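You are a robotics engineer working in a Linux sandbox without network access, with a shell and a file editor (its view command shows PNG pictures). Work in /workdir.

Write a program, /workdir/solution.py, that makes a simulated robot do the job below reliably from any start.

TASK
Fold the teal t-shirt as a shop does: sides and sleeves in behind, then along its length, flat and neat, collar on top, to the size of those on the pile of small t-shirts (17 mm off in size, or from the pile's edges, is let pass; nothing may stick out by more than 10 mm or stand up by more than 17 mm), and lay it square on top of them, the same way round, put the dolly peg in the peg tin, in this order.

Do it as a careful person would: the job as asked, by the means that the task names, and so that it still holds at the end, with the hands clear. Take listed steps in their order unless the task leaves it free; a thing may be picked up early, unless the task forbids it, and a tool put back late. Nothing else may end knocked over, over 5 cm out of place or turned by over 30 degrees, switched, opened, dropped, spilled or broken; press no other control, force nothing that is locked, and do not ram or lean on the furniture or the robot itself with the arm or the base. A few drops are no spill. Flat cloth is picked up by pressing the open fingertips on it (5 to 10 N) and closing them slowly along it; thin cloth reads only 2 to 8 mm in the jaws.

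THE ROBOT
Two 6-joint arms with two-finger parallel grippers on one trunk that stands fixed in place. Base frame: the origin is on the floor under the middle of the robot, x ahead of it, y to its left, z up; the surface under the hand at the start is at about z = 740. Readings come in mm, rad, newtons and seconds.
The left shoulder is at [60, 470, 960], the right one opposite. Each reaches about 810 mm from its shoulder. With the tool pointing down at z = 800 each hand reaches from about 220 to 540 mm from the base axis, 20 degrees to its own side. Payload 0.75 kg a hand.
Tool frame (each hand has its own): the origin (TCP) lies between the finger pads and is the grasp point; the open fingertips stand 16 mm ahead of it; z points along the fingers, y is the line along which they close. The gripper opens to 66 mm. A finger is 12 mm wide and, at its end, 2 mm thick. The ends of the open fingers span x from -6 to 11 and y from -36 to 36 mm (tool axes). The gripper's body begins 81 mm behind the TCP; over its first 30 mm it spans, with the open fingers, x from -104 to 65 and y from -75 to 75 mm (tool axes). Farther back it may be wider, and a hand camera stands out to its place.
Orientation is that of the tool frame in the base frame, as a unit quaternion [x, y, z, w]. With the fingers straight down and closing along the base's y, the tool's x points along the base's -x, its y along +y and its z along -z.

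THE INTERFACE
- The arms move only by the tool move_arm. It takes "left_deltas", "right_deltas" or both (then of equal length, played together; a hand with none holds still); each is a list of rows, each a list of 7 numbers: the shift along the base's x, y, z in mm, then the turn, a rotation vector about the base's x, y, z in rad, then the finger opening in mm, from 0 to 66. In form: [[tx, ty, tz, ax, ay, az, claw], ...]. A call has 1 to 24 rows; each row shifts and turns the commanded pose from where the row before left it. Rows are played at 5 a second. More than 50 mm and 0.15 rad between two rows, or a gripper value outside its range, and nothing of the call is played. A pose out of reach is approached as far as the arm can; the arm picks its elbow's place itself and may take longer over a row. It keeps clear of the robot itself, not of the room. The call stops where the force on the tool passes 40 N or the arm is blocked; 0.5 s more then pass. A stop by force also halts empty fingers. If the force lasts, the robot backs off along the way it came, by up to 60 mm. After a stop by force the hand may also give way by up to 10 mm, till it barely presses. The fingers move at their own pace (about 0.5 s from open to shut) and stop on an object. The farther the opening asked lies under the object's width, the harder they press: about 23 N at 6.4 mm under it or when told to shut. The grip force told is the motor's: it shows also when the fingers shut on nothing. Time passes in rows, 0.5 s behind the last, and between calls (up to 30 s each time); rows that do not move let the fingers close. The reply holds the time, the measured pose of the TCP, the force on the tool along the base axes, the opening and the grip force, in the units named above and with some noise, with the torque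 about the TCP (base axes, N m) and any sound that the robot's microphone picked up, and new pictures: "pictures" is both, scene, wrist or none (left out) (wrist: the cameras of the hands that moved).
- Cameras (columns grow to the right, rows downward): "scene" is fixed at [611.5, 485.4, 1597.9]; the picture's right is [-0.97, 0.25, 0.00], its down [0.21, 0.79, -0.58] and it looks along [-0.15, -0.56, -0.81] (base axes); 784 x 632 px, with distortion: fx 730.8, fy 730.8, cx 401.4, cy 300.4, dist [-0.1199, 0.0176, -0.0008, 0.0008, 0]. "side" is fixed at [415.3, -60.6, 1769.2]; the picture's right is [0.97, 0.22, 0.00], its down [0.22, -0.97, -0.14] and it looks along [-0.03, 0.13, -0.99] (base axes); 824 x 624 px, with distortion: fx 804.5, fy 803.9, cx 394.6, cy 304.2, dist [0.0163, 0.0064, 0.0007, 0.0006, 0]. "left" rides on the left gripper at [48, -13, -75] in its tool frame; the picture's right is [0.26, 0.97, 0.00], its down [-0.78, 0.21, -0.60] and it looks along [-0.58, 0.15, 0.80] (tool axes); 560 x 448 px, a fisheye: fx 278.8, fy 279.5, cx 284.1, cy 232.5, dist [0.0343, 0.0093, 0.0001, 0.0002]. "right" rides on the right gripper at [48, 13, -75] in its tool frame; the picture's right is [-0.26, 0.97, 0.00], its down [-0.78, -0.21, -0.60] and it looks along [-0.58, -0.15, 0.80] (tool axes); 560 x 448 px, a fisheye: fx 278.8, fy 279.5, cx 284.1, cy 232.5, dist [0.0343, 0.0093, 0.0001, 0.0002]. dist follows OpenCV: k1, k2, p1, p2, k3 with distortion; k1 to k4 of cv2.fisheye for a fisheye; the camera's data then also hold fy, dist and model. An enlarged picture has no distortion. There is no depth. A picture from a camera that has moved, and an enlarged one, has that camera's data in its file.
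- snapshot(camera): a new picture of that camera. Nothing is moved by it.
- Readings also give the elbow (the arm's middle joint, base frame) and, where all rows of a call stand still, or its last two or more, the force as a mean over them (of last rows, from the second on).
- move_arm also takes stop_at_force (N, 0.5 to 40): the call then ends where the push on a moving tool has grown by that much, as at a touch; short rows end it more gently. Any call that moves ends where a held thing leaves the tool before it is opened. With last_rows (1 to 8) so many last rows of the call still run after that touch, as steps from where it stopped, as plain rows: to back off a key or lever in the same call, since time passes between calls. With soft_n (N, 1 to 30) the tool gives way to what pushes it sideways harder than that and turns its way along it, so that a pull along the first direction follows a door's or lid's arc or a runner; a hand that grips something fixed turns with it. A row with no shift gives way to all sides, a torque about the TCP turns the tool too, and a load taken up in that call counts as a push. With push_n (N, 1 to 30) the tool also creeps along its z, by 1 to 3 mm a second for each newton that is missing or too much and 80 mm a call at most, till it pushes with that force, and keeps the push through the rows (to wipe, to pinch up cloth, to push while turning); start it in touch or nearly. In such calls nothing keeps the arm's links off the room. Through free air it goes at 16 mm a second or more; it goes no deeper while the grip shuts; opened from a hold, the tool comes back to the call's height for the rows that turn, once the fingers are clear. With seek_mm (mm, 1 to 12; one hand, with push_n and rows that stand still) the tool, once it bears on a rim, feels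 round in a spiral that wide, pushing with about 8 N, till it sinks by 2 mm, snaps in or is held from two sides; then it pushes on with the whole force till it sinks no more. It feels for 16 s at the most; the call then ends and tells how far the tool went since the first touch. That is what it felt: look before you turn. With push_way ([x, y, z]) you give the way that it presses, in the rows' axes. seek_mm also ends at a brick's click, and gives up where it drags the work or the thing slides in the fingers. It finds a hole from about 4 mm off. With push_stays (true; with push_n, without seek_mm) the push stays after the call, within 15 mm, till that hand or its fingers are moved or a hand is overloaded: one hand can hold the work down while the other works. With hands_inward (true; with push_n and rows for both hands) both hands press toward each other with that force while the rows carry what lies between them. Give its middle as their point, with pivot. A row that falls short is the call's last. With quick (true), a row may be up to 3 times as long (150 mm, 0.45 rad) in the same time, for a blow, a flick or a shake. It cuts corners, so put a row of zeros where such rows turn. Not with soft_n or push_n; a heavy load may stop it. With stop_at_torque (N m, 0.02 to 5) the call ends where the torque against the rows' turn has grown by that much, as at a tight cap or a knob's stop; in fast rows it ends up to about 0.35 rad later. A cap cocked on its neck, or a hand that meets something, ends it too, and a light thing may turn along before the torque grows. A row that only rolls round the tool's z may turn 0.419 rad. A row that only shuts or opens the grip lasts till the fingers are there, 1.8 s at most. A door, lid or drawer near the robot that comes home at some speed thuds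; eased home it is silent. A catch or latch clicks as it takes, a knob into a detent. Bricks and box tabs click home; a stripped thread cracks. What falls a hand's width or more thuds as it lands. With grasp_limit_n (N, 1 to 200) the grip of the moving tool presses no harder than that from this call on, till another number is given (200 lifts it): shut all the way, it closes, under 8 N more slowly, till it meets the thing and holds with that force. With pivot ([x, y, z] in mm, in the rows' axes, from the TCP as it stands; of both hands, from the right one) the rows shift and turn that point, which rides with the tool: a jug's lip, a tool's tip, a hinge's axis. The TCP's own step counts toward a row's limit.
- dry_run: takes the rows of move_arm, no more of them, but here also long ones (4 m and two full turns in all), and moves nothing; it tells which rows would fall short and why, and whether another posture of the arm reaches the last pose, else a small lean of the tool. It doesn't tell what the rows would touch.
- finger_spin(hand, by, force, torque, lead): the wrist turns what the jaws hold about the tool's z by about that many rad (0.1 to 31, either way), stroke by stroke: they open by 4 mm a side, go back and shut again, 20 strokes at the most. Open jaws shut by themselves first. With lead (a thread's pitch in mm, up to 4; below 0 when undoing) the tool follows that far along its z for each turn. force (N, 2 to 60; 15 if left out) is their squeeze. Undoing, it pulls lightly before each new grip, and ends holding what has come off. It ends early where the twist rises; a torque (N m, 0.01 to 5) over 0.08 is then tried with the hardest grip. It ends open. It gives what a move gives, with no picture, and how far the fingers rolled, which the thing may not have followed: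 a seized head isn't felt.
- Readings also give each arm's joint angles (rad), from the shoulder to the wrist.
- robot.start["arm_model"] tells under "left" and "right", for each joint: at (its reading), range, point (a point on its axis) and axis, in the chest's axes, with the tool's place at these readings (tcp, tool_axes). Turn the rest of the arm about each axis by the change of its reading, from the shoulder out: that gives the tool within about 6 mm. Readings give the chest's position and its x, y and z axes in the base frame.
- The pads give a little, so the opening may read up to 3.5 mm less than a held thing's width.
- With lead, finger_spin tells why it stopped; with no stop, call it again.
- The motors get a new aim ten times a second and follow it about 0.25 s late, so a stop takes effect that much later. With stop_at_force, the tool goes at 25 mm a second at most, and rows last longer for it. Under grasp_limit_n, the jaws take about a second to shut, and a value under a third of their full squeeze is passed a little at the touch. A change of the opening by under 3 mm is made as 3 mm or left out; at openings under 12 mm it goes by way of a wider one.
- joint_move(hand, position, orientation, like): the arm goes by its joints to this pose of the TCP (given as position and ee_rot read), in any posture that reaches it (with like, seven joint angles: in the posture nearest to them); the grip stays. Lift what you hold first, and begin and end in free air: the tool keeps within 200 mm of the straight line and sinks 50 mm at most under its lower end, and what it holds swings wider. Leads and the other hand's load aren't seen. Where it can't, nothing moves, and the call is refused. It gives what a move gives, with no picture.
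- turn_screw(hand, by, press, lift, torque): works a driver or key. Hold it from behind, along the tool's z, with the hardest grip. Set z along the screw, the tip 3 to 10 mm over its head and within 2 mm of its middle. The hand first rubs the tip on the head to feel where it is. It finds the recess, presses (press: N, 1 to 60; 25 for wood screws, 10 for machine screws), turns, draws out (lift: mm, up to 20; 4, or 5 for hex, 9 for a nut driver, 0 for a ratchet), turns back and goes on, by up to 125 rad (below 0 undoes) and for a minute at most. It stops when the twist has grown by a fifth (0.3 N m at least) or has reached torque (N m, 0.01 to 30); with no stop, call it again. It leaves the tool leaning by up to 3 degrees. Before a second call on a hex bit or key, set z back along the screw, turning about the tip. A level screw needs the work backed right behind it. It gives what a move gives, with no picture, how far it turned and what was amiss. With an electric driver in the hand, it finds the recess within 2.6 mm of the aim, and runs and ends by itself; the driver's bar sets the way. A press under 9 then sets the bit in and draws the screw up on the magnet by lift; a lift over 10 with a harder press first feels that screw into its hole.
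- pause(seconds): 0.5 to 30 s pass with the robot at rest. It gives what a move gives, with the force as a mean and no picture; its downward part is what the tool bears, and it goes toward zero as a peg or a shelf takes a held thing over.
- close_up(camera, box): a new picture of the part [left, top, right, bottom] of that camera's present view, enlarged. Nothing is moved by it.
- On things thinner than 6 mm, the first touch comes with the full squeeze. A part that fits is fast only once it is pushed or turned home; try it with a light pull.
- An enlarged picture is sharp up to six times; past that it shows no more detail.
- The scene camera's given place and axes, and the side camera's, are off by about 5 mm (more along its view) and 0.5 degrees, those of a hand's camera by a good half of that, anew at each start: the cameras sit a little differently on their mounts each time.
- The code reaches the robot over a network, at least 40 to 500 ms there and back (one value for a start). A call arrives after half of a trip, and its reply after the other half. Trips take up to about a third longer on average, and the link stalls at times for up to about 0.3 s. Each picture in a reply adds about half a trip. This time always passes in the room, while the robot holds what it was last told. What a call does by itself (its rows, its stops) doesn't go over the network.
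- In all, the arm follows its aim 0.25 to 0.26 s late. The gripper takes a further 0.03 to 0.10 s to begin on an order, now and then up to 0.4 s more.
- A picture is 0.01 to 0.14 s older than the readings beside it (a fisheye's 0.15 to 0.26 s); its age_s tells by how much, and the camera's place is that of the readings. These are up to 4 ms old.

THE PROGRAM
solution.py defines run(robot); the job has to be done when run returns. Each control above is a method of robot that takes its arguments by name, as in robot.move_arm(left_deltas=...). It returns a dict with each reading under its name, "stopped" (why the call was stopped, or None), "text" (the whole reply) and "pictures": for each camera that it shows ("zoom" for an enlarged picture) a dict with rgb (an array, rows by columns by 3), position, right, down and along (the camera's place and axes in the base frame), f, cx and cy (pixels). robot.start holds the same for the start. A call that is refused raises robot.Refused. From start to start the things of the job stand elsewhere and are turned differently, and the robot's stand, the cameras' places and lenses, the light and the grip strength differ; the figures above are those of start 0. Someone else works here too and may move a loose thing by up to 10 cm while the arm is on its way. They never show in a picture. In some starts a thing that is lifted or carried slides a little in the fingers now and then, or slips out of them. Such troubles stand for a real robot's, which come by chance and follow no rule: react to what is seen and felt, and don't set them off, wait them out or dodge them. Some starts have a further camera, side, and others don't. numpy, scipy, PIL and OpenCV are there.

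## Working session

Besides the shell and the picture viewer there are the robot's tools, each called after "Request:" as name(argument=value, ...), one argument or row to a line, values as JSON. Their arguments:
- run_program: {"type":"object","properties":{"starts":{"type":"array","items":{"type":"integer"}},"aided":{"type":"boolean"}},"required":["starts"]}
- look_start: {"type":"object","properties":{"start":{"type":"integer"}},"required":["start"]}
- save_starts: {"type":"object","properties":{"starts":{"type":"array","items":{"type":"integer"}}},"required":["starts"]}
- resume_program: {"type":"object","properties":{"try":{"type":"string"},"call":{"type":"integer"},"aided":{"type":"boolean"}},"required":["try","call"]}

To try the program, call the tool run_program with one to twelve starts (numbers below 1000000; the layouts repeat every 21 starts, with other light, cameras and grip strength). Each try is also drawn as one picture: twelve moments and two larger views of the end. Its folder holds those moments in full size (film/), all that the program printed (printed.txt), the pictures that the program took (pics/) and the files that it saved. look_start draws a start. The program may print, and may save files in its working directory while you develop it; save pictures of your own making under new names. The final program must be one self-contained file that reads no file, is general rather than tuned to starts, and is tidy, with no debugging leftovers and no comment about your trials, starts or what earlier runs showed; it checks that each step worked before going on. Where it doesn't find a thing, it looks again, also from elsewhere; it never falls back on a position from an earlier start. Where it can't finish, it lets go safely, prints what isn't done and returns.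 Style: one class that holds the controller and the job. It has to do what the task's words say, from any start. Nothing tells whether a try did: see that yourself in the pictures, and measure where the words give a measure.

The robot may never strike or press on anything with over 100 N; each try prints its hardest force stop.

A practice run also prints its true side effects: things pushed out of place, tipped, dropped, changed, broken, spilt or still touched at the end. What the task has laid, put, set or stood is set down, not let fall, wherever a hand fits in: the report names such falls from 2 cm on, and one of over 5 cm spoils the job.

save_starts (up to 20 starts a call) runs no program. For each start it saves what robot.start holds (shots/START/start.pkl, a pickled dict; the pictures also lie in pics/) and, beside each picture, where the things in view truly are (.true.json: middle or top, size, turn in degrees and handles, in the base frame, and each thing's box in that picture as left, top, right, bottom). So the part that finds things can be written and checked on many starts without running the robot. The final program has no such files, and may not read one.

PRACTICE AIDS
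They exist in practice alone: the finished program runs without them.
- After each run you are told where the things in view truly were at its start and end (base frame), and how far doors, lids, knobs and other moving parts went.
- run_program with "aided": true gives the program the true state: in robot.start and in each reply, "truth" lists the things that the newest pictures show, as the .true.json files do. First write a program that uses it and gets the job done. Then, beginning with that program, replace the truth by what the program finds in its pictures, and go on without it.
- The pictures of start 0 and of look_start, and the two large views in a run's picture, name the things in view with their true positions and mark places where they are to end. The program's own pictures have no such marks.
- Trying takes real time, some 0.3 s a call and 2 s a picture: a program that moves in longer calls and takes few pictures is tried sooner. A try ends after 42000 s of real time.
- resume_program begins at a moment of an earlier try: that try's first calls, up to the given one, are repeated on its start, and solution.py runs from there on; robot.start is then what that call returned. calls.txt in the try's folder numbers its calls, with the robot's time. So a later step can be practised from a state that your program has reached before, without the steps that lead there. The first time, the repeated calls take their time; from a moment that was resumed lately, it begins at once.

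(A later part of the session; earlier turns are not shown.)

```bash
cd /workdir && cat exp.py dev.py && cat src/a_geometry.py
```

```text
"""helpers for resumed experiments"""
from dev import *
RUN=int((re.search(r"runs/(\d+)",os.getcwd()) or [0,0])[1])
class X(ShirtFolder):
    DEPTH=14; OPENING=36; GATHER=.28; STROKE=25; LOW=8; PARTING=26; LAY_STEP=45; TAUT=2; ARCH=.8; SPAN=208; TRIES=8
    EXTRA=0; SHORT=14; PUSH_STEP=25; BITE=18; BEYOND=10; ON_PILE=16; LAST_STROKE=0
    def peek(s): s.robot.snapshot(camera='scene')
    def note(s,tag,fit):
        if tag=='pile': say('PILE',fit[:2],round(np.degrees(wrap(fit[2]))),slabs(s)); return
        shirt(s,tag); say('FIT',tag,fit.at[:2],round(np.degrees(fit.at[2])),f'{fit.overlap:.3f}',fit.low,fit.high)
def slabs(F): return [(t['centre'][:2],round(wrap(t['yaw']+90,360))) for n in('orange','grey','yellow') for t in [F.spy.truth.get(f'folded {n} t-shirt')] if t]
def relaunch(robot,cls,job,run,n,bench=268):
    log=pickle.load(open('/workdir/runs/'+run+'/log.pkl','rb')); e=next(x for x in log if x['n']==n)
    spy=Spy(robot); spy.n=n; last=next(x for x in log[::-1] if x['n']<=n and 'left_position' in x)
    first=pickle.load(open(f"/workdir/shots/0/start.pkl",'rb'))
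    cams=[c for c in ('scene','side') if any(c in x['pics'] for x in log)]
    spy.start={**first,**last,'left_joint angles':first['left_joint angles'],'right_joint angles':first['right_joint angles'],'pictures':dict.fromkeys(cams)}
    spy.log=[x for x in log if x['n']<=n]
    F=cls(spy); spy.F=F; F.spy=spy; F.errors=e['errors']; F.arms={h:Bag(**vars(a)) for h,a in e['arms'].items()}
    F.bench=vec(bench,0,0); F.room=pickle.load(open('/workdir/layouts.pkl','rb'))[int(run.split('start')[1])%21].room
    try: job(F)
    except Exception: say(traceback.format_exc()); print(traceback.format_exc()[-300:])
    finally: spy.save()
def zoom(F,tag,point,size=170,cam='scene'):
    if not hasattr(F,'fixed'): F.fixed={}
    if cam not in F.fixed: F.fixed[cam]=F.view(cam)
    v=F.fixed[cam]; u=project(v,vec(*point)); r=size*v.focal[0]/norm(vec(*point)-v.position)
    box=[max(0,u[0]-r),max(0,u[1]-r),min(v.rgb.shape[1],u[0]+r),min(v.rgb.shape[0],u[1]+r)]
    p=F.spy.r.close_up(camera=cam,box=[int(b) for b in box])['pictures']['zoom']['rgb']; F.spy.n+=1; cv2.imwrite(f'z{F.spy.n:03d}_{tag}.jpg',p[:,:,::-1])
def eye(F,tag,hand):
    p=F.spy.r.snapshot(camera=hand)['pictures'][hand]['rgb']; F.spy.n+=1; cv2.imwrite(f'z{F.spy.n:03d}_{tag}.jpg',p[:,:,::-1])
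def mid(F,dz=0): return (F.tip('left')+F.tip('right'))/2+vec(0,0,dz)
import sys,os,re,time,pickle,traceback; sys.path.insert(0,'/workdir')
from core import *
import core
np.set_printoptions(precision=1,suppress=True,linewidth=200)
def say(*a):
    with open('out.txt','a') as f: print(*a,file=f)
START=int(re.search(r"start(\d+)",os.getcwd()+'start0').group(1))
class Spy:
    def __init__(s,robot):
        s.r=robot; s.start=robot.start; s.Refused=robot.Refused; s.log=[]; s.n=0; s.truth={}; s.F=None; s.note(robot.start,'start',{},0)
    def note(s,r,name,kw,dt):
        for t in r.get('truth',[]) or []: s.truth[t['name']]={**s.truth.get(t['name'],{}),**t}
        e={k:v for k,v in r.items() if k!='pictures'}; e['call']=(name,kw); e['n']=s.n; e['dt']=dt; e['pics']={}
        if s.F: e['errors']=s.F.errors; e['arms']={h:Bag(**vars(a)) for h,a in s.F.arms.items()}
        for c,p in r.get('pictures',{}).items():
            e['pics'][c]={k:v for k,v in p.items() if k!='rgb'}; e['pics'][c]['file']=f'p{s.n:03d}_{c}.jpg'
            cv2.imwrite(e['pics'][c]['file'],p['rgb'][:,:,::-1],[cv2.IMWRITE_JPEG_QUALITY,97,cv2.IMWRITE_JPEG_SAMPLING_FACTOR,cv2.IMWRITE_JPEG_SAMPLING_FACTOR_444])
        s.log.append(pickle.loads(pickle.dumps(e)))
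    def save(s): pickle.dump(s.log,open('log.pkl','wb'))
    def __getattr__(s,name):
        def call(**kw):
            t=time.time(); r=getattr(s.r,name)(**kw); s.n+=1; s.note(r,name,kw,time.time()-t)
            if name=='move_arm':
                F=s.F; F.reply=r; who=[f.name for f in traceback.extract_stack() if 'core' in f.filename or 'solution' in f.filename][-3:-1]
                o=f"#{s.n} {'/'.join(who)} t={r['time_s']} real={time.time()-t:.0f}"
                for h in HANDS:
                    if h+'_deltas' in kw: o+=f" {h[0]}:{F.tip(h).round()} t{F.arms[h].pose[4]:.1f} e={(F.tip(h)-F.arms[h].pose[:3]).round()} Fz={r[h+'_wrist_force'][2]:.0f} g={r[h+'_finger_gap']}"
                say(o)
                x=[l[:230] for l in r['text'].split('\n') if not l.startswith(('left_','right_','chest','time','left joints','right joints','stops so'))]
                if any(x): say('    !!',x)
            return r
        return call
def launch(robot,cls,job):
    spy=Spy(robot); F=cls(spy); spy.F=F; F.spy=spy
    try: job(F)
    except Exception: say(traceback.format_exc()); print(traceback.format_exc()[-300:])
    finally: spy.save()
def state(F): return {k:v for k,v in vars(F).items() if k not in('robot','spy','reply','cloth')}
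def shirt(F,tag):
    t=F.spy.truth.get('teal t-shirt',{})
    say('== ',tag,f"n={F.spy.n} area={F.cloth.area:.0f} hid={F.cloth.hidden:.2f} duck={len(F.cloth.duck)}",t.get('own_corners'),t.get('neck'),t.get('lies_open'),t.get('top_z'))
    num=0;den=1e-12
    for v in F.cloth.views:
        w=from_above(v,v.free,TABLE+4)*sharpness(v)**2*(6 if v.name=='side' else 1); num=num+w[...,None]*from_above(v,v.rgb/F.white[v.name]*220,TABLE+4); den=den+w
    c=Bag(**vars(F.cloth)); c.views=None; c.depth=None; c.top=np.uint8(np.clip(num/den[...,None],0,255)); c.tag=tag; c.truth=t; c.n=F.spy.n; c.bench=F.bench
    pickle.dump(c,open(f'm{F.spy.n:03d}.pkl','wb'))
"""Fold the teal t-shirt, lay it on the pile, then put the dolly peg in the peg tin.

Lengths are in mm and angles in rad, in the base frame. A hand pose is the array
[x, y, z, heading, tilt, roll]: where the fingertips are, the way the hand leans, how far
it leans from straight down, and its turn about the fingers.
"""
from contextlib import suppress
from functools import cache
from itertools import islice, permutations, product
from types import SimpleNamespace as Bag

import cv2
import numpy as np
from scipy import ndimage
from scipy.optimize import least_squares
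from scipy.spatial.transform import Rotation

HANDS = ("left", "right")
SIDE = {"left": 1.0, "right": -1.0}
TABLE = 740.0

# The arm: links, joint axes, and how its soft joints lag (degrees; plain, and per unit of load).
SHOULDER = {hand: np.array([60.0, 470.0 * SIDE[hand], 960.0]) for hand in HANDS}
UPPER_ARM, FOREARM, WRIST, FINGERTIP = 305.9, 300.0, 199.7, 16.0
JOINT_AXES = (2, 1, 1, 0, 1, 0)
TOOL_AXES = np.array([[0.0, 0, 1], [0, 1, 0], [-1, 0, 0]])
SAG = np.radians([0, -1.28, -0.35, 0, -0.5, 0])
FRICTION = np.radians([0.22, 0.54, 0.13, 0.22, 0.28, 0.25])
LOAD_FRICTION = np.radians([0, 0.66, 0.81, 0, 0.3, 0])

# The front top edge of the trunk, which is wider than the table.
TRUNK = np.array([160.0, 0, 840])
# Balls (x, y, z, radius in tool axes) that cover a gripper with its brackets.
GRIPPER = np.array([
    [2, 0, 0, 22], [0, -18, -35, 32], [0, 18, -35, 32], [0, -50, -92, 36], [0, 50, -92, 36],
    [45, 0, -90, 36], [-60, 0, -105, 34], [-104, 0, -118, 44], [0, 0, -130, 50], [0, 0, -190, 50]], float)
# Outline of one finger as its camera sees it (tool axes, y from the finger's inner face).
FINGER = np.array([
    [-5, -1, 17], [-5, 3, 17], [8, -1, 17], [26, -4, -62], [22, 46, -70], [-20, -3, -70],
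    [-12, 50, -44], [-12, 30, -24], [14, 46, -38]], float)

# The top view of the table: row = x, column = y.
CELL = 2.0
GRID = np.stack(np.meshgrid(np.arange(100, 960, CELL), np.arange(-960, 620, CELL), indexing="ij"), -1)


def vec(*values):
    return np.array(values, float)


def norm(v):
    return np.linalg.norm(v, axis=-1)


def unit(v):
    return np.asarray(v, float) / max(norm(v), 1e-9)


def bearing(v):
    return np.arctan2(v[..., 1], v[..., 0])


def way(angle):
    return np.stack([np.cos(angle), np.sin(angle)], -1)


def left_of(v):
    return vec(-v[1], v[0])


def wrap(angle, period=2 * np.pi):
    return (angle + period / 2) % period - period / 2


def turn(axis, angle):
    """Rotation matrix about the x (0), y (1) or z (2) axis."""
    m, i, j = np.eye(3), (axis + 1) % 3, (axis + 2) % 3
    m[i, i] = m[j, j] = np.cos(angle)
    m[j, i], m[i, j] = np.sin(angle), -np.sin(angle)
    return m


def place(points, at):
    """Points of a thing's own frame, moved to at = (x, y, turn)."""
    out = np.array(points, float)
    out[..., :2] = out[..., :2] @ turn(2, at[2])[:2, :2].T + at[:2]
    return out


def place_all(points, places):
    """Points of a thing's own frame at each of many places."""
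    x, y = np.asarray(points, float).T[:2, :, None]
    return places[:, None, :2] + x * way(places[:, 2:]) + y * way(places[:, 2:] + np.pi / 2)


def unplace(points, at):
    return (np.asarray(points, float) - at[:2]) @ turn(2, at[2])[:2, :2]


def raised(z):
    """The change of a pose that lifts it by z."""
    return vec(0, 0, z, 0, 0, 0)


def tool_frame(pose):
    axes = turn(2, pose[3]) @ turn(1, np.pi - pose[4]) @ turn(2, pose[5])
    return pose[:3] - FINGERTIP * axes[:, 2], axes


def arm_chain(hand, q):
    """Forward kinematics: the TCP, the tool's axes, and each joint's axis and place."""
    frame, point, axes, points = np.eye(3), SHOULDER[hand], [], []
    for axis, length, angle in zip(JOINT_AXES, (0, UPPER_ARM, FOREARM, 0, WRIST, 0), q):
        axes.append(frame[:, axis])
        points.append(point)
        frame = frame @ turn(axis, angle)
        point = point + frame[:, 0] * length
    return point, frame @ TOOL_AXES, np.array(axes), np.array(points)


def arm_joints(hand, tcp, axes):
    """Inverse kinematics, elbow up."""
    w = tcp - WRIST * axes[:, 2] - SHOULDER[hand]
    d = np.clip(norm(w), 50, UPPER_ARM + FOREARM - 0.01)
    lift = np.arccos((UPPER_ARM ** 2 + d * d - FOREARM ** 2) / (2 * UPPER_ARM * d))
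    bend = np.arccos((d * d - UPPER_ARM ** 2 - FOREARM ** 2) / (2 * UPPER_ARM * FOREARM))
    base, raised = bearing(w), -np.arctan2(w[2], norm(w[:2])) - lift
    m = (turn(2, base) @ turn(1, raised + bend)).T @ axes @ TOOL_AXES.T
    return vec(base, raised, bend, np.arctan2(m[1, 0], -m[2, 0]), np.arccos(np.clip(m[0, 0], -1, 1)),
               np.arctan2(m[0, 1], m[0, 2]))


def reachable(hand, pose, bend=0.4):
    """Whether a pose keeps the elbow bent by so much, the joints in their ranges and the gripper off the trunk."""
    tcp, axes = tool_frame(pose)
    q = arm_joints(hand, tcp, axes)
    if not (bend < q[2] < 2.7 and -3.0 < q[1] < -0.23 and abs(q[3]) < 2.4 and 0.33 < q[4] < 2.1 and abs(q[5]) < 2.9):
        return False
    beyond = np.maximum(tcp + GRIPPER[:, :3] @ axes.T - TRUNK, 0)
    return (np.hypot(beyond[:, 0], beyond[:, 2]) - GRIPPER[:, 3]).min() > 15


def joint_lag(hand, q, going):
    """How far the command has to lead each joint, for the ways (-1 to 1) in which they last moved."""
    tcp, _, axes, points = arm_chain(hand, q)
    load = np.zeros(6)
    for mass, at, last in ((1.03, points[2], 1), (0.68, points[3], 2), (1.0, tcp, 5)):
        load[:last + 1] -= mass * np.cross(axes, at - points)[:last + 1, 2] / 1000
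    return SAG * load + going * (FRICTION + LOAD_FRICTION * abs(load))


def outward(hand, point):
    """The bearing of a point from the hand's shoulder."""
    return bearing(point[..., :2] - SHOULDER[hand][:2])


def holding(grasp, at, skew=0.0):
    """The pose of a grasp (given in a thing's own frame) on the thing at a place, or None if it is out of reach."""
    if norm(at[:2] - SHOULDER[grasp.hand][:2]) > 680 + 200 * grasp.tilt:
        return None
    tip = place(grasp.tip, at)
    home = outward(grasp.hand, tip)
    pose = vec(*tip, home + wrap(at[2] + grasp.heading + skew - home), grasp.tilt, 0)
    return pose if abs(pose[3] - home) < 2.2 and reachable(grasp.hand, pose) else None


def arm_balls(hand, tcp, axes):
    """Middles and radii of balls that cover an arm."""
    shoulder, elbow, wrist = arm_chain(hand, arm_joints(hand, tcp, axes))[3][1:4]
    links = np.vstack([np.linspace(wrist, elbow, 7), np.linspace(elbow, shoulder, 7)])
    return np.vstack([tcp + GRIPPER[:, :3] @ axes.T, links]), np.r_[GRIPPER[:, 3], [45.0] * 14]


def balls_gap(a, b):
    return (norm(a[0][:, None] - b[0]) - a[1][:, None] - b[1]).min()


def clearance(poses):
    """The gap between the two arms in these poses."""
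    return balls_gap(*(arm_balls(hand, *tool_frame(poses[hand])) for hand in HANDS))


def pose_options(hand, tip, heading, tilt):
    """The poses with the fingertips at tip that the arm reaches, best first: near a heading and tilt, the elbow bent."""
    home = outward(hand, tip)
    heading = home + wrap(heading - home)
    steepest = np.interp(tip[2] - TABLE, (5, 110, 300), (0.84, 1.2, 1.6))
    leans = np.array(list(product([heading, *(home + np.arange(-2.1, 2.2, 0.14))],
                                  [min(tilt, steepest), *np.arange(steepest, -0.1, -0.06)])))
    along = np.c_[np.sin(leans[:, 1:]) * way(leans[:, 0]), -np.cos(leans[:, 1])]
    stretch = norm(tip - (WRIST + FINGERTIP) * along - SHOULDER[hand])
    costs = (leans - (heading, tilt)) ** 2 @ (1, 0.6) + (np.maximum(stretch - 560, 0) / 50) ** 2
    for i in np.argsort(costs):
        pose = vec(*tip, *leans[i], 0)
        if stretch[i] < 600 and reachable(hand, pose):
            yield Bag(pose=pose, cost=costs[i], balls=arm_balls(hand, *tool_frame(pose)))


def poses_at(tips, likes):
    """For each hand a pose at its tip, near its liked (heading, tilt), the hands clear of each other; or None."""
    for count in (1, 12, 70):
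        options = [list(islice(pose_options(hand, tips[hand], *likes[hand]), count)) for hand in tips]
        for choice in sorted(product(*options), key=lambda choice: sum(option.cost for option in choice)):
            if len(choice) == 1 or balls_gap(choice[0].balls, choice[1].balls) > 18:
                return {hand: option.pose for hand, option in zip(tips, choice)}
    return None
```

```bash
cd /workdir && cat src/c_control.py src/f_fold.py
```

```text
# Poses of the right hand (the left one mirrors them): out of the way, and three that overlook the table.
REST = (300, -470, 1080, 0, 0, 0)
ACROSS = (460, -215, 1160, 0.8, 0.43, 2.0)
OVER = (378, -185, 1140, 0.5, 0.1, -1.45)
WIDE = (400, -556, 1210, 0.5, 0.25, 1.7)
# Close looks at the solid things: distance, and heading off the arm's own.
CLOSE_LOOKS = {"tin": ((230, 0.0),), "peg": ((200, 0.9), (110, 0.0)), "pile": ((340, 0.8), (340, 0.0))}
# Where they can be gripped (place in their own frame, the jaws' lie, a penalty), and what the jaws then read.
GRASPS = {"peg": [(0, 0, 2, 0, 0)],
          "tin": [(x, y, 28, 0, abs(x) / 150) for x in (-35, 0, 35) for y in (-49, 49)]
          + [(x, 0, 28, np.pi / 2, 0.4) for x in (-74, 74)]}
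GRIPPED = {"peg": (8, 19), "tin": (0.6, 7)}
# Where the peg fits into the tin: how far beside its middle, and how much turned.
BERTHS = [(0, 0), (0, -0.3), (0, 0.3), (0, -0.6), (0, 0.6), (-18, 0), (18, 0)]
# The height from which the shirt hangs free.
HANG = 440.0
# Under this area the shirt is a heap; over so many cells of its print, it lies face up.
HEAP_AREA, DUCK_CELLS = 55000, 30
# What must be clear for the folding, about the middle of the hem.
WORK_AREA = mirrored([(-70, 0), (-70, 250), (320, 270), (440, 150), (460, 0)])


class Unfinished(Exception):
    """A step of the job could not be done."""


class ShirtFolder:
    """The controller and the job."""

    def __init__(self, robot):
        self.robot, self.reply = robot, robot.start
        # What the calibration finds. A hand: six joint offsets, then the turn and shift of its camera.
        self.errors = {"left": np.zeros(12), "right": np.zeros(12), "scene": np.zeros(6), "side": np.zeros(6)}
        self.white, self.things, self.homes, self.arms = {}, {}, {}, {}
        self.room, self.cloth, self.bench = None, None, vec(300, 0, 0)
        self.last_held, self.loaded = np.zeros((2, 2)), False
        for hand in HANDS:
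            self.arms[hand] = Bag(grip=66, floor=TABLE + 4)
            self.take_stock(hand, [np.zeros(6)])

    # ---- Readings

    def measured(self, hand):
        return vec(*self.reply[hand + "_position"]), Rotation.from_quat(self.reply[hand + "_ee_rot"]).as_matrix()

    def joints(self, hand):
        return arm_joints(hand, *self.measured(hand))

    def gap(self, hand):
        return self.reply[hand + "_finger_gap"]

    def tip(self, hand):
        """Where the fingertips truly are."""
        tcp, axes = arm_chain(hand, self.joints(hand) + self.errors[hand][:6])[:2]
        return tcp + FINGERTIP * axes[:, 2]

    def actual(self, hand, like):
        """The pose that the hand is in, with the roll of the pose like."""
        axes = self.measured(hand)[1] @ turn(2, -like[5])
        tip = self.tip(hand)
        heading = like[3] + wrap(bearing(axes[:, 1]) - np.pi / 2 - like[3])
        return vec(*tip, heading, np.arctan2(axes[:2, 2] @ way(heading), -axes[2, 2]), like[5])

    # ---- Motion

    def between(self, hand, start, goal, share):
        """A pose on the way, leaning further where it would be out of reach."""
        pose = start + (goal - start) * share
        for extra in np.arange(0, 0.6, 0.04):
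            leaning = pose + vec(0, 0, 0, 0, extra, 0)
            if share == 1 or reachable(hand, leaning, 0.3):
                return leaning
        return pose

    def aim(self, hand, pose):
        """The command that brings the hand to a pose, allowing for sag and friction."""
        arm = self.arms[hand]
        q = arm_joints(hand, *tool_frame(pose)) - self.errors[hand][:6]
        arm.going = np.clip(arm.going + (q - arm.q) / 0.004, -1, 1)
        arm.q = q
        lead = q + joint_lag(hand, q, arm.going)
        lead[2] = max(lead[2], 0.16)
        return arm_chain(hand, lead)[:2]

    def move(self, plan, step=45.0, **options):
        """Play a plan: for each hand that moves, equally many stops, each a pose or (pose, opening).

        A pose of None stays where the hand is. Returns whether the whole plan was played.
        """
        stops = {hand: [s if isinstance(s, tuple) else (s, None) for s in plan[hand]] for hand in plan}
        rows = {hand: [] for hand in plan}
        for leg in zip(*stops.values()):
            start = {hand: self.arms[hand].pose for hand in plan}
            goal = {hand: start[hand] if pose is None else pose for hand, (pose, _) in zip(plan, leg)}
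            grips = {hand: (self.arms[hand].grip, self.arms[hand].grip if grip is None else grip)
                     for hand, (_, grip) in zip(plan, leg)}
            count = max(max(norm((goal[h] - start[h])[:3]) / step, norm((goal[h] - start[h])[3:]) / 0.13) for h in plan)
            for share in np.linspace(0, 1, max(2, int(np.ceil(count)) + 1))[1:]:
                poses = {hand: self.between(hand, start[hand], goal[hand], share) for hand in plan}
                shifts = {}
                for hand, pose in poses.items():
                    arm = self.arms[hand]
                    tcp, axes = self.aim(hand, pose)
                    shifts[hand] = np.r_[tcp - arm.command[0], Rotation.from_matrix(axes @ arm.command[1].T).as_rotvec()]
                    arm.command, arm.pose, arm.grip = (tcp, axes), pose, grips[hand][1]
                most = 2.95 if options.get("quick") else 1
                parts = max(1, *(int(np.ceil(max(norm(s[:3]) / 49.5, norm(s[3:]) / 0.149) / most)) for s in shifts.values()))
                for hand, shift in shifts.items():
                    rows[hand] += [Bag(row=[*map(float, shift / parts), float(self.arms[hand].grip)], pose=poses[hand])] * parts
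        total = len(rows[next(iter(plan))])
        size = int(np.ceil(total / np.ceil(total / 24)))
        for first in range(0, total, size):
            batch = {hand + "_deltas": [r.row for r in rows[hand][first:first + size]] for hand in plan}
            self.reply = self.robot.move_arm(**batch, **options)
            if self.reply["stopped"] or "out of reach" in self.reply["text"]:
                for hand in plan:
                    self.take_stock(hand, [r.pose for r in rows[hand][first:first + size]])
                return False
        return True

    def take_stock(self, hand, poses):
        """Guess the command from the readings, as after a move along these poses that was cut short."""
        arm = self.arms[hand]
        arm.pose = self.actual(hand, min(poses, key=lambda p: norm(p[:3] - self.tip(hand))))
        arm.q, arm.going, arm.doubt = self.joints(hand), np.zeros(6), 5.0
        arm.command = arm_chain(hand, arm.q + joint_lag(hand, arm.q, arm.going))[:2]

    def learn(self, hand):
        """In free air, how far the hand is off tells where its command truly is."""
        arm = self.arms[hand]
        share = arm.doubt / (arm.doubt + 1)
        (tcp, axes), (meant, meant_axes) = self.measured(hand), arm_chain(hand, arm.q)[:2]
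        twist = Rotation.from_matrix(axes @ meant_axes.T) ** share
        arm.command = arm.command[0] + share * (tcp - meant), twist.as_matrix() @ arm.command[1]
        arm.doubt = share + 0.02

    # ---- Cameras

    def view(self, name, picture=None):
        """A picture with its camera's data and its colour masks."""
        if picture is None:
            picture = self.robot.snapshot(camera=name)["pictures"][name]
        u, _, v = np.linalg.svd(np.column_stack([picture["right"], picture["down"], picture["along"]]))
        view = Bag(name=name, rgb=picture["rgb"], given=(vec(*picture["position"]), u @ v),
                   focal=vec(picture["f"], picture.get("fy", picture["f"])), centre=vec(picture["cx"], picture["cy"]),
                   fisheye=picture.get("model") == "fisheye", dist=vec(*picture.get("dist", [0] * 5)))
        free = np.zeros(view.rgb.shape[:2], np.uint8)
        free[2:-2, 2:-2] = 1
        if name in HANDS:
            tcp, axes = self.measured(name)
            view.q = self.joints(name)
            view.position, view.axes = view.given
            view.given = (view.position - tcp) @ axes, axes.T @ view.axes
            free &= cv2.circle(np.zeros_like(free), np.int32(view.centre).tolist(), 310, 1, -1)
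            for side in (1, -1):
                finger = (FINGER + vec(0, self.gap(name) / 2, 0)) * vec(1, side, 1)
                edges = np.linspace(finger[:, None], finger[None], 6).reshape(-1, 3)
                cv2.fillConvexPoly(free, cv2.convexHull(np.int32(project(view, tcp + edges @ axes.T))), 0)
            free = cv2.erode(free, np.ones((7, 7)))
        self.orient(view, self.errors)
        for hand in set(HANDS) - {name}:
            middles, radii = arm_balls(hand, *self.measured(hand))
            for pixel, size in zip(project(view, middles), 1.35 * radii / norm(middles - view.position)):
                cv2.circle(free, np.int32(pixel).tolist(), int(size * view.focal[0]), 0, -1)
        view.free = free > 0
        if name not in self.white:
            self.white[name] = self.table_colour(view)
        view.masks = colour_masks(view.rgb, self.white[name])
        if self.loaded:
            view.masks.pile |= view.masks.teal | view.masks.duck
        return view

    @staticmethod
    def table_colour(view):
        rgb = view.rgb[view.free].astype(float)
        high, low = rgb.max(1), rgb.min(1)
        pale = (high > 0.7 * np.percentile(high, 95)) & (high - low < 0.3 * high)
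        return np.median(rgb[pale], axis=0)

    @staticmethod
    def orient(view, errors):
        """Set a view's true place and axes from the calibration."""
        error, (position, axes) = errors[view.name], view.given
        position, axes = position + error[-3:], axes @ cv2.Rodrigues(error[-6:-3].copy())[0]
        if view.name in HANDS:
            tcp, tool = arm_chain(view.name, view.q + error[:6])[:2]
            position, axes = tcp + tool @ position, tool @ axes
        view.position, view.axes = position, axes

    def calibrate(self, views):
        """Find the errors of arms and cameras, and the solid things' places, from how all views agree."""
        found = {name: agreeing([s for view in views for s in sightings(view, name)], 70) for name in THINGS}
        rough = {name: max(group, key=lambda s: (s.whole, s.seen[1].mean())).at for name, group in found.items() if group}
        found = {name: [s for s in found[name] if s.whole] for name in rough}
        spread = np.r_[np.tile(np.r_[0.02, 0.025, 0.025, 0.045, 0.04, 0.045, [0.005] * 3, [2.0] * 3], 2),
                       np.tile(np.r_[[0.007] * 3, [4.0] * 3], 2)]

        def unpack(x):
            errors = dict(zip(self.errors, np.split(x[:36] * spread, (12, 24, 30))))
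            return errors, dict(zip(found, x[36:].reshape(-1, 3) * vec(10, 10, 0.1)))

        def misfit(x):
            errors, places = unpack(x)
            for view in views:
                self.orient(view, errors)
            misses = [sighting_error(s, name, places[name]) for name in found for s in found[name]]
            return np.concatenate([x[:36], 0.05 * (x - start)[36:], *misses])

        start = np.concatenate([np.zeros(36), *(at / vec(10, 10, 0.1) for at in rough.values())])
        fit = least_squares(misfit, start, loss="soft_l1", max_nfev=40, diff_step=1e-4)
        fit = least_squares(misfit, fit.x, loss="cauchy", f_scale=1.5, max_nfev=20, diff_step=1e-4)
        misfit(fit.x)
        self.errors, self.things = unpack(fit.x)

    # ---- Folding

    def fold_over(self, bites, crease, inward, landing):
        """Fold the cloth over by two bites, along the line through the point crease that is square to inward."""
        if not self.pinch(bites):
            return False
        tracks = {}
        for hand, bite in bites.items():
            radius = (crease - bite.mapped) @ inward
            tracks[hand] = [vec(*(bite.held + inward * radius * (1 - np.cos(a))),
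                                self.ARCH * radius * np.sin(a) + landing[hand] * min(a / 1.5, 1))
                            for a in np.arange(1, 7) * np.pi / 6]
        if not self.lead(tracks, step=30):
            return False
        self.release({hand: self.STROKE * inward for hand in bites})
        return True

    def fold_side(self, at, hand, half_width, landing):
        """Fold the side and the sleeve at this hand over the back."""
        side, other = SIDE[hand], HANDS[hand == "left"]
        bites = {hand: self.edge_bite(at, side * 1.4, (180, 360)), other: self.edge_bite(at, side * 2.3, (-50, 60))}
        return self.fold_over(bites, place(vec(0, side * half_width), at), -side * way(at[2] + np.pi / 2),
                              {hand: self.LOW + landing, other: self.LOW + 4})

    def fold_hem(self, fit):
        """Fold the hem up to just short of the collar's tips."""
        bites = {hand: self.edge_bite(fit.at, SIDE[hand] * 2.36, (-50, 60), depth=17, opening=44, thickness=18) for hand in HANDS}
        crease = place(vec((fit.low[0] + fit.high[0] - self.SHORT) / 2, 0), fit.at)
        return self.fold_over(bites, crease, way(fit.at[2]), {hand: self.LOW + 16 for hand in HANDS})

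    def slide(self, at, goal):
        """Pull the folded shirt over the table to a place, by the corners of its fold."""
        bites = {hand: self.edge_bite(at, SIDE[hand] * 2.36, depth=15, opening=42, thickness=22) for hand in HANDS}
        if not self.pinch(bites):
            return False
        ends = {hand: place(unplace(bite.held, at), goal) for hand, bite in bites.items()}
        if not self.lead({h: [vec(*bites[h].held, 12), vec(*ends[h], 12)] for h in HANDS}, goal[2] - at[2], 30):
            return False
        self.release({hand: -self.STROKE * way(goal[2]) for hand in HANDS})
        return True

    def checked(self, done, shape, at):
        """After a step, how the shirt lies against the shape that it should have now."""
        if not done:
            self.put_down()
        fit = lie(self.look_at_shirt(), shape, at)
        self.note("fold", fit)
        return fit

    def fold(self, at):
        """Fold the spread shirt and bring it near. Returns how it lies then, or None if a fold went wrong."""
        for hand, shape, landing in (("left", HALF_DONE, 6), ("right", STRIP, 14)):
            for _ in range(3):
                fit = self.checked(self.fold_side(at, hand, HALF_FOLDED + self.EXTRA, landing), shape, at)
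                if max(fit.low[1] * SIDE[hand], fit.high[1] * SIDE[hand]) < 190:
                    break
            if fit.overlap < 0.75:
                return None
            at = fit.at
        folded = vec(*place(vec(fit.high[0] - 110, 0), at), at[2])
        strip = fit
        for _ in range(3):
            fit = self.checked(self.fold_hem(strip), FOLDED, folded)
            if fit.high[0] - fit.low[0] < 370:
                break
        goal = self.bench + vec(165, 80, 0)
        for _ in range(3):
            if fit.overlap < 0.65:
                return None
            if norm(fit.at[:2] - goal[:2]) < 55:
                return fit
            done = self.slide(fit.at, goal)
            fit = self.checked(done, FOLDED, goal if done else fit.at)
        return None

    # ---- The pile

    def look_at_pile(self):
        """The pile's place, its x toward the collars: the end with the darker neckline."""
        at = self.locate("pile", "right")
        view, z = self.view("right"), PILE_TOP + (6 if self.loaded else -9)
        depth = depth_in(ndimage.binary_fill_holes(largest(from_above(view, view.masks.pile, z) > 0.5)))
        shade = from_above(view, view.masks.val, z)
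        fits = [settle(depth, border(FOLDED), at + vec(0, 0, half)) for half in ((0,) if self.loaded else (0, np.pi))]
        self.things["pile"] = max(fits, key=lambda at: np.mean(
            sample(shade, place(NECKLINE - vec(18, 0), at)) - sample(shade, place(NECKLINE, at))))
        return self.things["pile"]

    def push(self, push, length):
        at, hand, poses = self.things["pile"][None], push.hand, []
        for done, back in [(0, 28), *((done, 0) for done in np.arange(0, length + 1, 20)), (length, 20)]:
            end = pushed(at, push, done)
            tip = vec(*pushing_tips(end, push, back)[0], self.arms[hand].floor + 4)
            pose = push_pose(hand, tip, end[0, 2] + push.face, self.loaded, 0.3)
            poses += [] if pose is None else [pose]
        if poses and self.travel({hand: poses[0] + raised(105)}, 56):
            if self.move({hand: poses}, step=self.PUSH_STEP):
                self.things["pile"] = end[0]
            self.move({hand: [self.arms[hand].pose + raised(110)]})

    def push_pile(self, miss, there):
        """Push the pile toward the least miss, looking at it after each push, till it is there."""
        for _ in range(12):
            at = self.look_at_pile()
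            self.note("pile", at)
            self.homes.setdefault("pile", at)
            if there(at):
                return True
            plan = plan_pushes(at, self.keep_out("pile"), self.room, miss, self.loaded)
            if not plan:
                break
            self.push(*plan[0])
        return False

    def fetch_pile(self):
        """Bring the pile to where both hands can lay the shirt on it."""
        if not self.push_pile(lambda places: 25 * laying_miss(places, 18) + 1.5 * norm(places[:, :2] - vec(395, -170)),
                              lambda at: laying_miss(at[None])[0] == 0):
            raise Unfinished("the pile could not be brought within reach of both hands")

    def put_pile_back(self):
        home = self.homes["pile"]

        def off(places):
            return norm(places[..., :2] - home[:2]), abs(wrap(places[..., 2] - home[2]))

        def miss(places):
            return 14 * np.maximum(off(places)[0] - 8, 0) + 1400 * np.maximum(off(places)[1] - 0.08, 0)

        self.push_pile(miss, lambda at: np.all(np.less(off(at), (22, 0.2))))
        if not np.all(np.less(off(self.things["pile"]), (45, 0.45))):
            raise Unfinished("the pile could not be put back")

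    def put_on_pile(self, fit):
        """Take the folded shirt by its shoulders and hem, let it hang, and lay it on the pile, front up."""
        pile = self.things["pile"]
        bites = {hand: self.edge_bite(fit.at, SIDE[hand] * 0.85, depth=self.BITE, opening=2 * self.BITE + 10, thickness=28)
                 for hand in HANDS}
        if not self.pinch(bites):
            return False
        middle, rest = (fit.low + fit.high) / 2, PILE_TOP - TABLE
        held = {hand: unplace(bite.held, fit.at) for hand, bite in bites.items()}
        drop = np.mean([point[0] for point in held.values()]) - fit.low[0]
        if not self.lead({hand: [place(vec(x - back, y, z), fit.at) for back, z in ((0, 35), (0.6 * drop, 0.8 * drop), (0.6 * drop, drop + rest + 45))]
                          for hand, (x, y) in held.items()}, step=35):
            return False
        tracks = {}
        for hand, point in held.items():
            x, y = (point - middle) * vec(1, -1)
            tracks[hand] = [place(vec(x - back, y, rest + z), pile) for back, z in (
                (drop + self.BEYOND, drop + 45), (drop + self.BEYOND, drop - 5), (30, 36), (0, self.ON_PILE))]
        if not self.lead({hand: track[:1] for hand, track in tracks.items()}, wrap(pile[2] - fit.at[2] - np.pi), 35):
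            return False
        self.peek()
        if not self.lead({hand: track[1:] for hand, track in tracks.items()}, step=22):
            return False
        self.peek()
        self.release({hand: self.LAST_STROKE * way(pile[2]) for hand in HANDS})
        return True

    def look_on_pile(self):
        """Map the shirt where it lies on the pile."""
        point = vec(*self.things["pile"][:2], PILE_TOP)
        views = [self.look_at("right", point, 340, aside) for aside in (0, 0.8, -0.8)]
        self.cloth = cloth_map([view for view in views if view], PILE_TOP + 10)
        return self.cloth

    # ---- The job

    def choose_bench(self):
        """The place for the hem: between the arms, as near as the table and the trunk allow."""
        self.bench = next(at for at in (vec(x, 0, 0) for x in np.arange(268, 800, 4))
                          if sample(self.room, place([(0, 150), (0, -150)], at)).min() > 10)
```

```bash
cd /workdir && cat src/e_cloth.py
```

```text
    # ---- Handling cloth

    def look_at_shirt(self):
        """Map the shirt from above, from more places where some of its outline is hidden."""
        views = []
        for pose in (ACROSS, OVER, WIDE):
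            views += self.look_from({hand: self.own(hand, pose) for hand in HANDS})
            if pose is ACROSS:
                views += [self.view(name) for name in self.robot.start["pictures"] if name not in HANDS]
            cloth = cloth_map(views)
            if cloth and (cloth.hidden < 0.04 or pose is WIDE):
                self.cloth = cloth
                return cloth
        raise Unfinished("the teal t-shirt is not in sight")

    def bite(self, point, out, **how):
        """Where and how to pinch: a point of the outline and the bearing out of the cloth there."""
        return Bag(**{"point": point, "out": way(out), "closing": out, "depth": self.DEPTH, "opening": self.OPENING,
                      "level": 0.0, "tilt": 0.1, "thickness": 10.0, **how})

    def edge_bite(self, at, toward, within=(-np.inf, np.inf), **how):
        """A bite at the outline's farthest point toward an angle of a frame, within a stretch of the frame's x."""
        local = unplace(self.cloth.outline, at)
        reach = np.where((local[:, 0] > within[0]) & (local[:, 0] < within[1]), local @ way(toward), -np.inf)
        near = norm(local - local[reach.argmax()]) < 25
        return self.bite(self.cloth.outline[near & (reach > reach.max() - 2)].mean(0), at[2] + toward, **how)

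    def pinch_poses(self, bites):
        """The poses for bites, or None if one is out of reach."""
        likes, tips = {}, {}
        for hand, bite in bites.items():
            home = outward(hand, bite.point)
            likes[hand] = home + wrap(bite.closing + np.pi / 2 - home, np.pi), bite.tilt
            tips[hand] = vec(*(bite.point - bite.depth * bite.out), self.arms[hand].floor + bite.level)
        poses = poses_at(tips, likes)
        for pose in (poses or {}).values():
            pose[:2] += 3 * way(pose[3])
        return poses

    def edge_shift(self, view, bite):
        """How far the cloth's edge about a bite lies from the map's in a close view."""
        patch, z = bite.point + GRID[:56, :56] - GRID[28, 28], TABLE + bite.level + 0.6 * bite.thickness
        seen = from_above(view, view.free & (view.masks.teal | ~view.masks.dark), z, patch) > 0.99
        seen &= norm(patch - bite.point) < 50
        cloth = from_above(view, view.masks.teal, z, patch)[seen]
        shifts = [vec(*shift) for shift in product(np.arange(-16, 17, 2), repeat=2)]
        return min(shifts, key=lambda s: abs(sample(self.cloth.mask, patch[seen] - s) - cloth).sum() + 0.25 * s @ s)

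    def pinch(self, bites):
        """Press the open fingertips on the cloth and close them. Returns whether every hand holds cloth.

        Each bite then tells where the cloth lay that is now at the jaws (held), and that in the map (mapped).
        """
        poses = self.pinch_poses(bites)
        if poses is None or not self.travel({h: pose + raised(34 + bites[h].thickness) for h, pose in poses.items()}, 36):
            return False
        shifts = {hand: self.edge_shift(self.view(hand), bites[hand]) for hand in poses}
        for hand, pose in poses.items():
            pose[:2] += shifts[hand]
        self.move({h: [(pose + raised(12 + bites[h].thickness), bites[h].opening), pose - raised(4)]
                   for h, pose in poses.items()}, step=15)
        for _ in range(4):
            deeper = {}
            for hand in poses:
                reach = norm(self.tip(hand)[:2] - SHOULDER[hand][:2])
                push = self.reply[hand + "_wrist_force"][2] - 2000 / reach
                if push < 4.0 and self.arms[hand].pose[2] > TABLE + bites[hand].level - 22:
                    deeper[hand] = [self.arms[hand].pose - raised((8.5 - push) * reach ** 2 / 400e3)]
            if not deeper or not self.move(deeper):
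                break
        for hand, bite in bites.items():
            bite.held = self.tip(hand)[:2] - self.GATHER * bite.opening * bite.out
            bite.mapped = bite.held - shifts[hand]
        self.move({hand: [(None, 0)] for hand in poses})
        for hand, bite in bites.items():
            arm = self.arms[hand]
            arm.pinched = arm.pose[3:5].copy()
            if bite.thickness <= 10:
                arm.floor = np.clip(self.tip(hand)[2], TABLE - 2, min(TABLE + 8, arm.floor + 3))
        return self.holds(poses)

    def holds(self, hands):
        return all(self.arms[hand].grip == 0 and self.gap(hand) > 0.8 for hand in hands)

    def lead(self, tracks, spin=0.0, step=45.0):
        """Lead held cloth along tracks (x, y, height over the table), turning the hands by spin on the way.

        Points out of reach are drawn in. Returns whether the cloth is still held at the end.
        """
        hands = list(tracks)
        last = np.array([self.arms[hand].pose for hand in hands])
        points = [last[:, :3]]
        for stop in zip(*tracks.values()):
            goal = np.array([point + vec(0, 0, self.arms[hand].floor) for hand, point in zip(hands, stop)])
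            points += list(np.linspace(points[-1], goal, int(norm(goal - points[-1]).max() / (2 * step)) + 2)[1:])
        stops = []
        for tips in points[1:]:
            for hand in hands:
                self.arms[hand].pinched[0] += spin / (len(points) - 1)
            likes = {hand: (self.arms[hand].pinched + pose[3:5]) / 2 for hand, pose in zip(hands, last)}
            for _ in range(40):
                poses = poses_at(dict(zip(hands, tips)), likes)
                if poses:
                    break
                tips = tips + [vec(*way(outward(hand, tip)), 0) * (-4 if tip[0] > 285 else 4) for hand, tip in zip(hands, tips)]
            else:
                return False
            last = np.array([poses[hand] for hand in hands])
            stops.append(last)
        for _ in range(3):
            arrived = self.move(dict(zip(hands, zip(*stops))), step)
            if arrived or not self.holds(hands):
                return arrived and self.holds(hands)
            passed = np.argmin([norm(stop[0, :3] - self.tip(hands[0])) for stop in stops])
            stops = stops[min(passed + 1, len(stops) - 1):]
        return False

    def release(self, strokes):
        """Open, and stroke each hand's pinch flat on the way out."""
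        plan = {}
        for hand, stroke in strokes.items():
            pose = self.arms[hand].pose
            shares = [s for s in (1, 0.6, 0.3) if reachable(hand, pose + s * vec(*stroke, 0, 0, 0, 0), 0.3)]
            out = pose + max(shares, default=0) * vec(*stroke, 0, 0, 0, 0)
            plan[hand] = [(None, self.PARTING), out, out + raised(50)]
        self.move(plan, step=25)

    def put_down(self):
        """After a slip or a miss, lay down on the bench what the hands still hold, and let go."""
        holding = [hand for hand in HANDS if self.holds([hand])]
        height = max([self.tip(hand)[2] - TABLE for hand in holding], default=0)
        if height > 150:
            for hand in set(HANDS) - set(holding):
                self.move({hand: [self.arms[hand].pose + raised(30), self.own(hand, REST)]})
            half = norm(self.tip("left") - self.tip("right")) / 2 - 10 if len(holding) == 2 else 0
            self.lead({hand: [place(vec(x, SIDE[hand] * half, z), self.bench) for x, z in ((300, HANG), (40, 60), (40, 14))]
                       for hand in holding})
        elif height > 35:
            self.lead({hand: [vec(*self.tip(hand)[:2], 25)] for hand in holding})
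        shut = [hand for hand in HANDS if self.arms[hand].grip == 0]
        if shut:
            self.release({hand: vec(0, 0) for hand in shut})

    # ---- Spreading the shirt

    def lay(self, bites, end, facing, travel):
        """Take the shirt by two points, let it hang, pull it taut, and lay it out toward the origin of the frame end.

        facing is then the bearing from the right hand to the left, and travel how far off the laying begins.
        """
        if not self.pinch(bites):
            return False
        left, right = bites["left"].held, bites["right"].held
        spin, half = wrap(facing - bearing(left - right)), max(norm(left - right) / 2 - 6, 85)
        hanging = place(vec(0.65 * travel, 0), end)

        def abreast(*stops):
            return {hand: [vec(*(place(vec(x, 0), end) + SIDE[hand] * half * way(facing)), z) for x, z in stops] for hand in HANDS}

        lift = {hand: [vec(*((left + right) / 2 * (1 - share) + hanging * share + SIDE[hand] * half * way(facing - spin * (1 - share))),
                           50 + share * (HANG - 50)) for share in np.linspace(0, 1, 6)] for hand in HANDS}
        if not self.lead(lift, spin):
            return False
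        slack = 2 * half - norm(self.tip("left") - self.tip("right"))
        while half < 225:
            half += 12
            if not self.lead(abreast((0.65 * travel, HANG))):
                return False
            apart = norm(self.tip("left") - self.tip("right"))
            if 2 * half - apart > min(slack, 4) + 10:
                half = (apart + min(slack, 4)) / 2 + self.TAUT
                break
        far = next((x for x in np.arange(travel, 0, -8) if poses_at(
            {hand: track[0] + vec(0, 0, TABLE + 4) for hand, track in abreast((x, HANG - 25)).items()},
            {hand: (0, 1.3) for hand in HANDS})), 0)
        if not self.lead(abreast((far - 25, HANG), (far, HANG - 35), (far - 15, 375), (45, 45)), step=self.LAY_STEP):
            return False
        half -= 4
        if not self.lead(abreast((12, self.LOW)), step=20):
            return False
        self.last_held = np.array([self.tip(hand)[:2] for hand in HANDS])
        self.release({hand: -self.STROKE * way(end[2]) for hand in HANDS})
        return True

    def drag(self, hand, bite, goal):
        """Pull the shirt over the table by one point."""
        if not (self.pinch({hand: bite}) and self.lead({hand: [vec(*bite.held, 22), vec(*goal, 22), vec(*goal, 10)]})):
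            return False
        self.release({hand: vec(0, 0)})
        return True

    def corner_bites(self, pair):
        """Bites at two corners for the left and the right hand; across the tips of a heap."""
        bites = {hand: self.bite(corner.point, bearing(corner.out)) for hand, corner in zip(HANDS, pair)}
        for bite in bites.values():
            if self.cloth.area < HEAP_AREA:
                bite.depth, bite.opening, bite.closing, bite.thickness = 24, 56, bite.closing + np.pi / 2, 20
        return bites

    def lay_by(self, pair, hem):
        """Lay the shirt out by two corners; first pull one of them nearer if its hand does not reach it."""
        for hand, other in (HANDS, HANDS[::-1]):
            bite = self.corner_bites(pair)[hand]
            if not self.pinch_poses({hand: bite}):
                toward = SHOULDER[hand][:2] - bite.point
                goal = bite.point + unit(toward) * max(norm(toward) - 655, 60)
                goal[0] = max(goal[0], self.bench[0] + 50)
                if not self.drag(other, bite, goal):
                    return False
                found = corners(self.look_at_shirt())
                pair = [min(found, key=lambda new: norm(new.point - old.point - (goal - bite.point) * (1 if h == hand else 0.35)))
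                        for h, old in zip(HANDS, pair)]
        end = self.bench + vec(0 if hem else max(0, 60 - sample(self.room, self.bench[None, :2])[0]), 0, 0)
        return self.lay(self.corner_bites(pair), end, np.pi / 2, 440 if hem else 390)

    def spread_once(self):
        """One step toward the shirt lying open: hang it by its hem if that is seen, else by another edge."""
        cloth = self.cloth

        def facing(pair):
            return bearing(pair[0].point - pair[1].point)

        def in_reach(pair):
            bites = self.corner_bites(pair).values()
            return all(any(self.pinch_poses({hand: bite}) for hand in HANDS) for bite in bites)

        found = edges(cloth)
        if cloth.area < HEAP_AREA:
            found.sort(key=lambda edge: -edge.length - 60 * sum(end.sharp for end in edge.ends))
        elif found and found[0].doubt < 2.3 and in_reach(found[0].ends):
            pair = found[0].ends[::-1] if len(cloth.duck) > DUCK_CELLS else found[0].ends
            if abs(wrap(facing(pair) - np.pi / 2)) < 1.75:
                return self.lay_by(pair, True)
            if self.pinch_poses(self.corner_bites(pair[::-1])):
                turned = 0.0 if abs(facing(pair[::-1])) < np.pi / 2 else np.pi
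                return self.lay(self.corner_bites(pair[::-1]), vec(self.bench[0] + 150, 0, np.pi / 2 - turned), turned, 210)
        else:
            found.sort(key=lambda edge: edge.doubt + 2 * sum(norm(self.last_held - end.point).min() < 60 for end in edge.ends))
        for edge in found[:10]:
            pair = edge.ends if facing(edge.ends) > 0 else edge.ends[::-1]
            if in_reach(pair) and edge.length > 170:
                return self.lay_by(pair, False)
        hand, point = min(product(HANDS, cloth.outline), key=lambda choice: norm(choice[1] - SHOULDER[choice[0]][:2]))
        bite = self.bite(point, bearing(point - cloth.centre), depth=22, opening=54)
        return self.drag(hand, bite, point + place(vec(150, 0), self.bench) - cloth.centre)

    def pull_sleeves(self, fit):
        """Pull both sleeves out at once."""
        top = fit.high[0]
        bites = {hand: self.edge_bite(fit.at, SIDE[hand] * 1.3, (top - 230, top - 80)) for hand in HANDS}
        if not self.pinch(bites):
            return False
        tracks = {}
        for hand, bite in bites.items():
            start = unplace(bite.held, fit.at)
            end = vec(max(start[0] + 8, min(start[0] + 45, top - 135)), SIDE[hand] * min(abs(start[1]) + 55, self.SPAN))
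            tracks[hand] = [place(vec(*stop), fit.at) for stop in ((*start, 30), (*end, 25), (*end, self.LOW))]
        if not self.lead(tracks, step=25):
            return False
        self.release({hand: self.STROKE * bite.out for hand, bite in bites.items()})
        return True

    def spread(self):
        """Get the shirt to lie flat on the bench, face down, its hem toward the robot. Returns its frame."""
        pulls = 0
        for _ in range(self.TRIES):
            cloth = self.look_at_shirt()
            fit = lie(cloth, SHIRT, self.bench)
            self.note("spread", fit)
            placed = norm(fit.at[:2] - self.bench[:2]) < 75 and abs(fit.at[2] - self.bench[2]) < 0.22
            nearly = placed and len(cloth.duck) <= DUCK_CELLS and fit.overlap > 0.77 and fit.high[0] - fit.low[0] > 365
            if nearly and (fit.overlap > 0.92 or pulls and fit.overlap > 0.82) and min(fit.high[1], -fit.low[1]) > 205:
                return fit.at
            pulls = pulls + 1 if nearly and pulls < 2 else 0
            if not (self.pull_sleeves(fit) if pulls else self.spread_once()):
                self.put_down()
        raise Unfinished("the t-shirt could not be spread out")
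```

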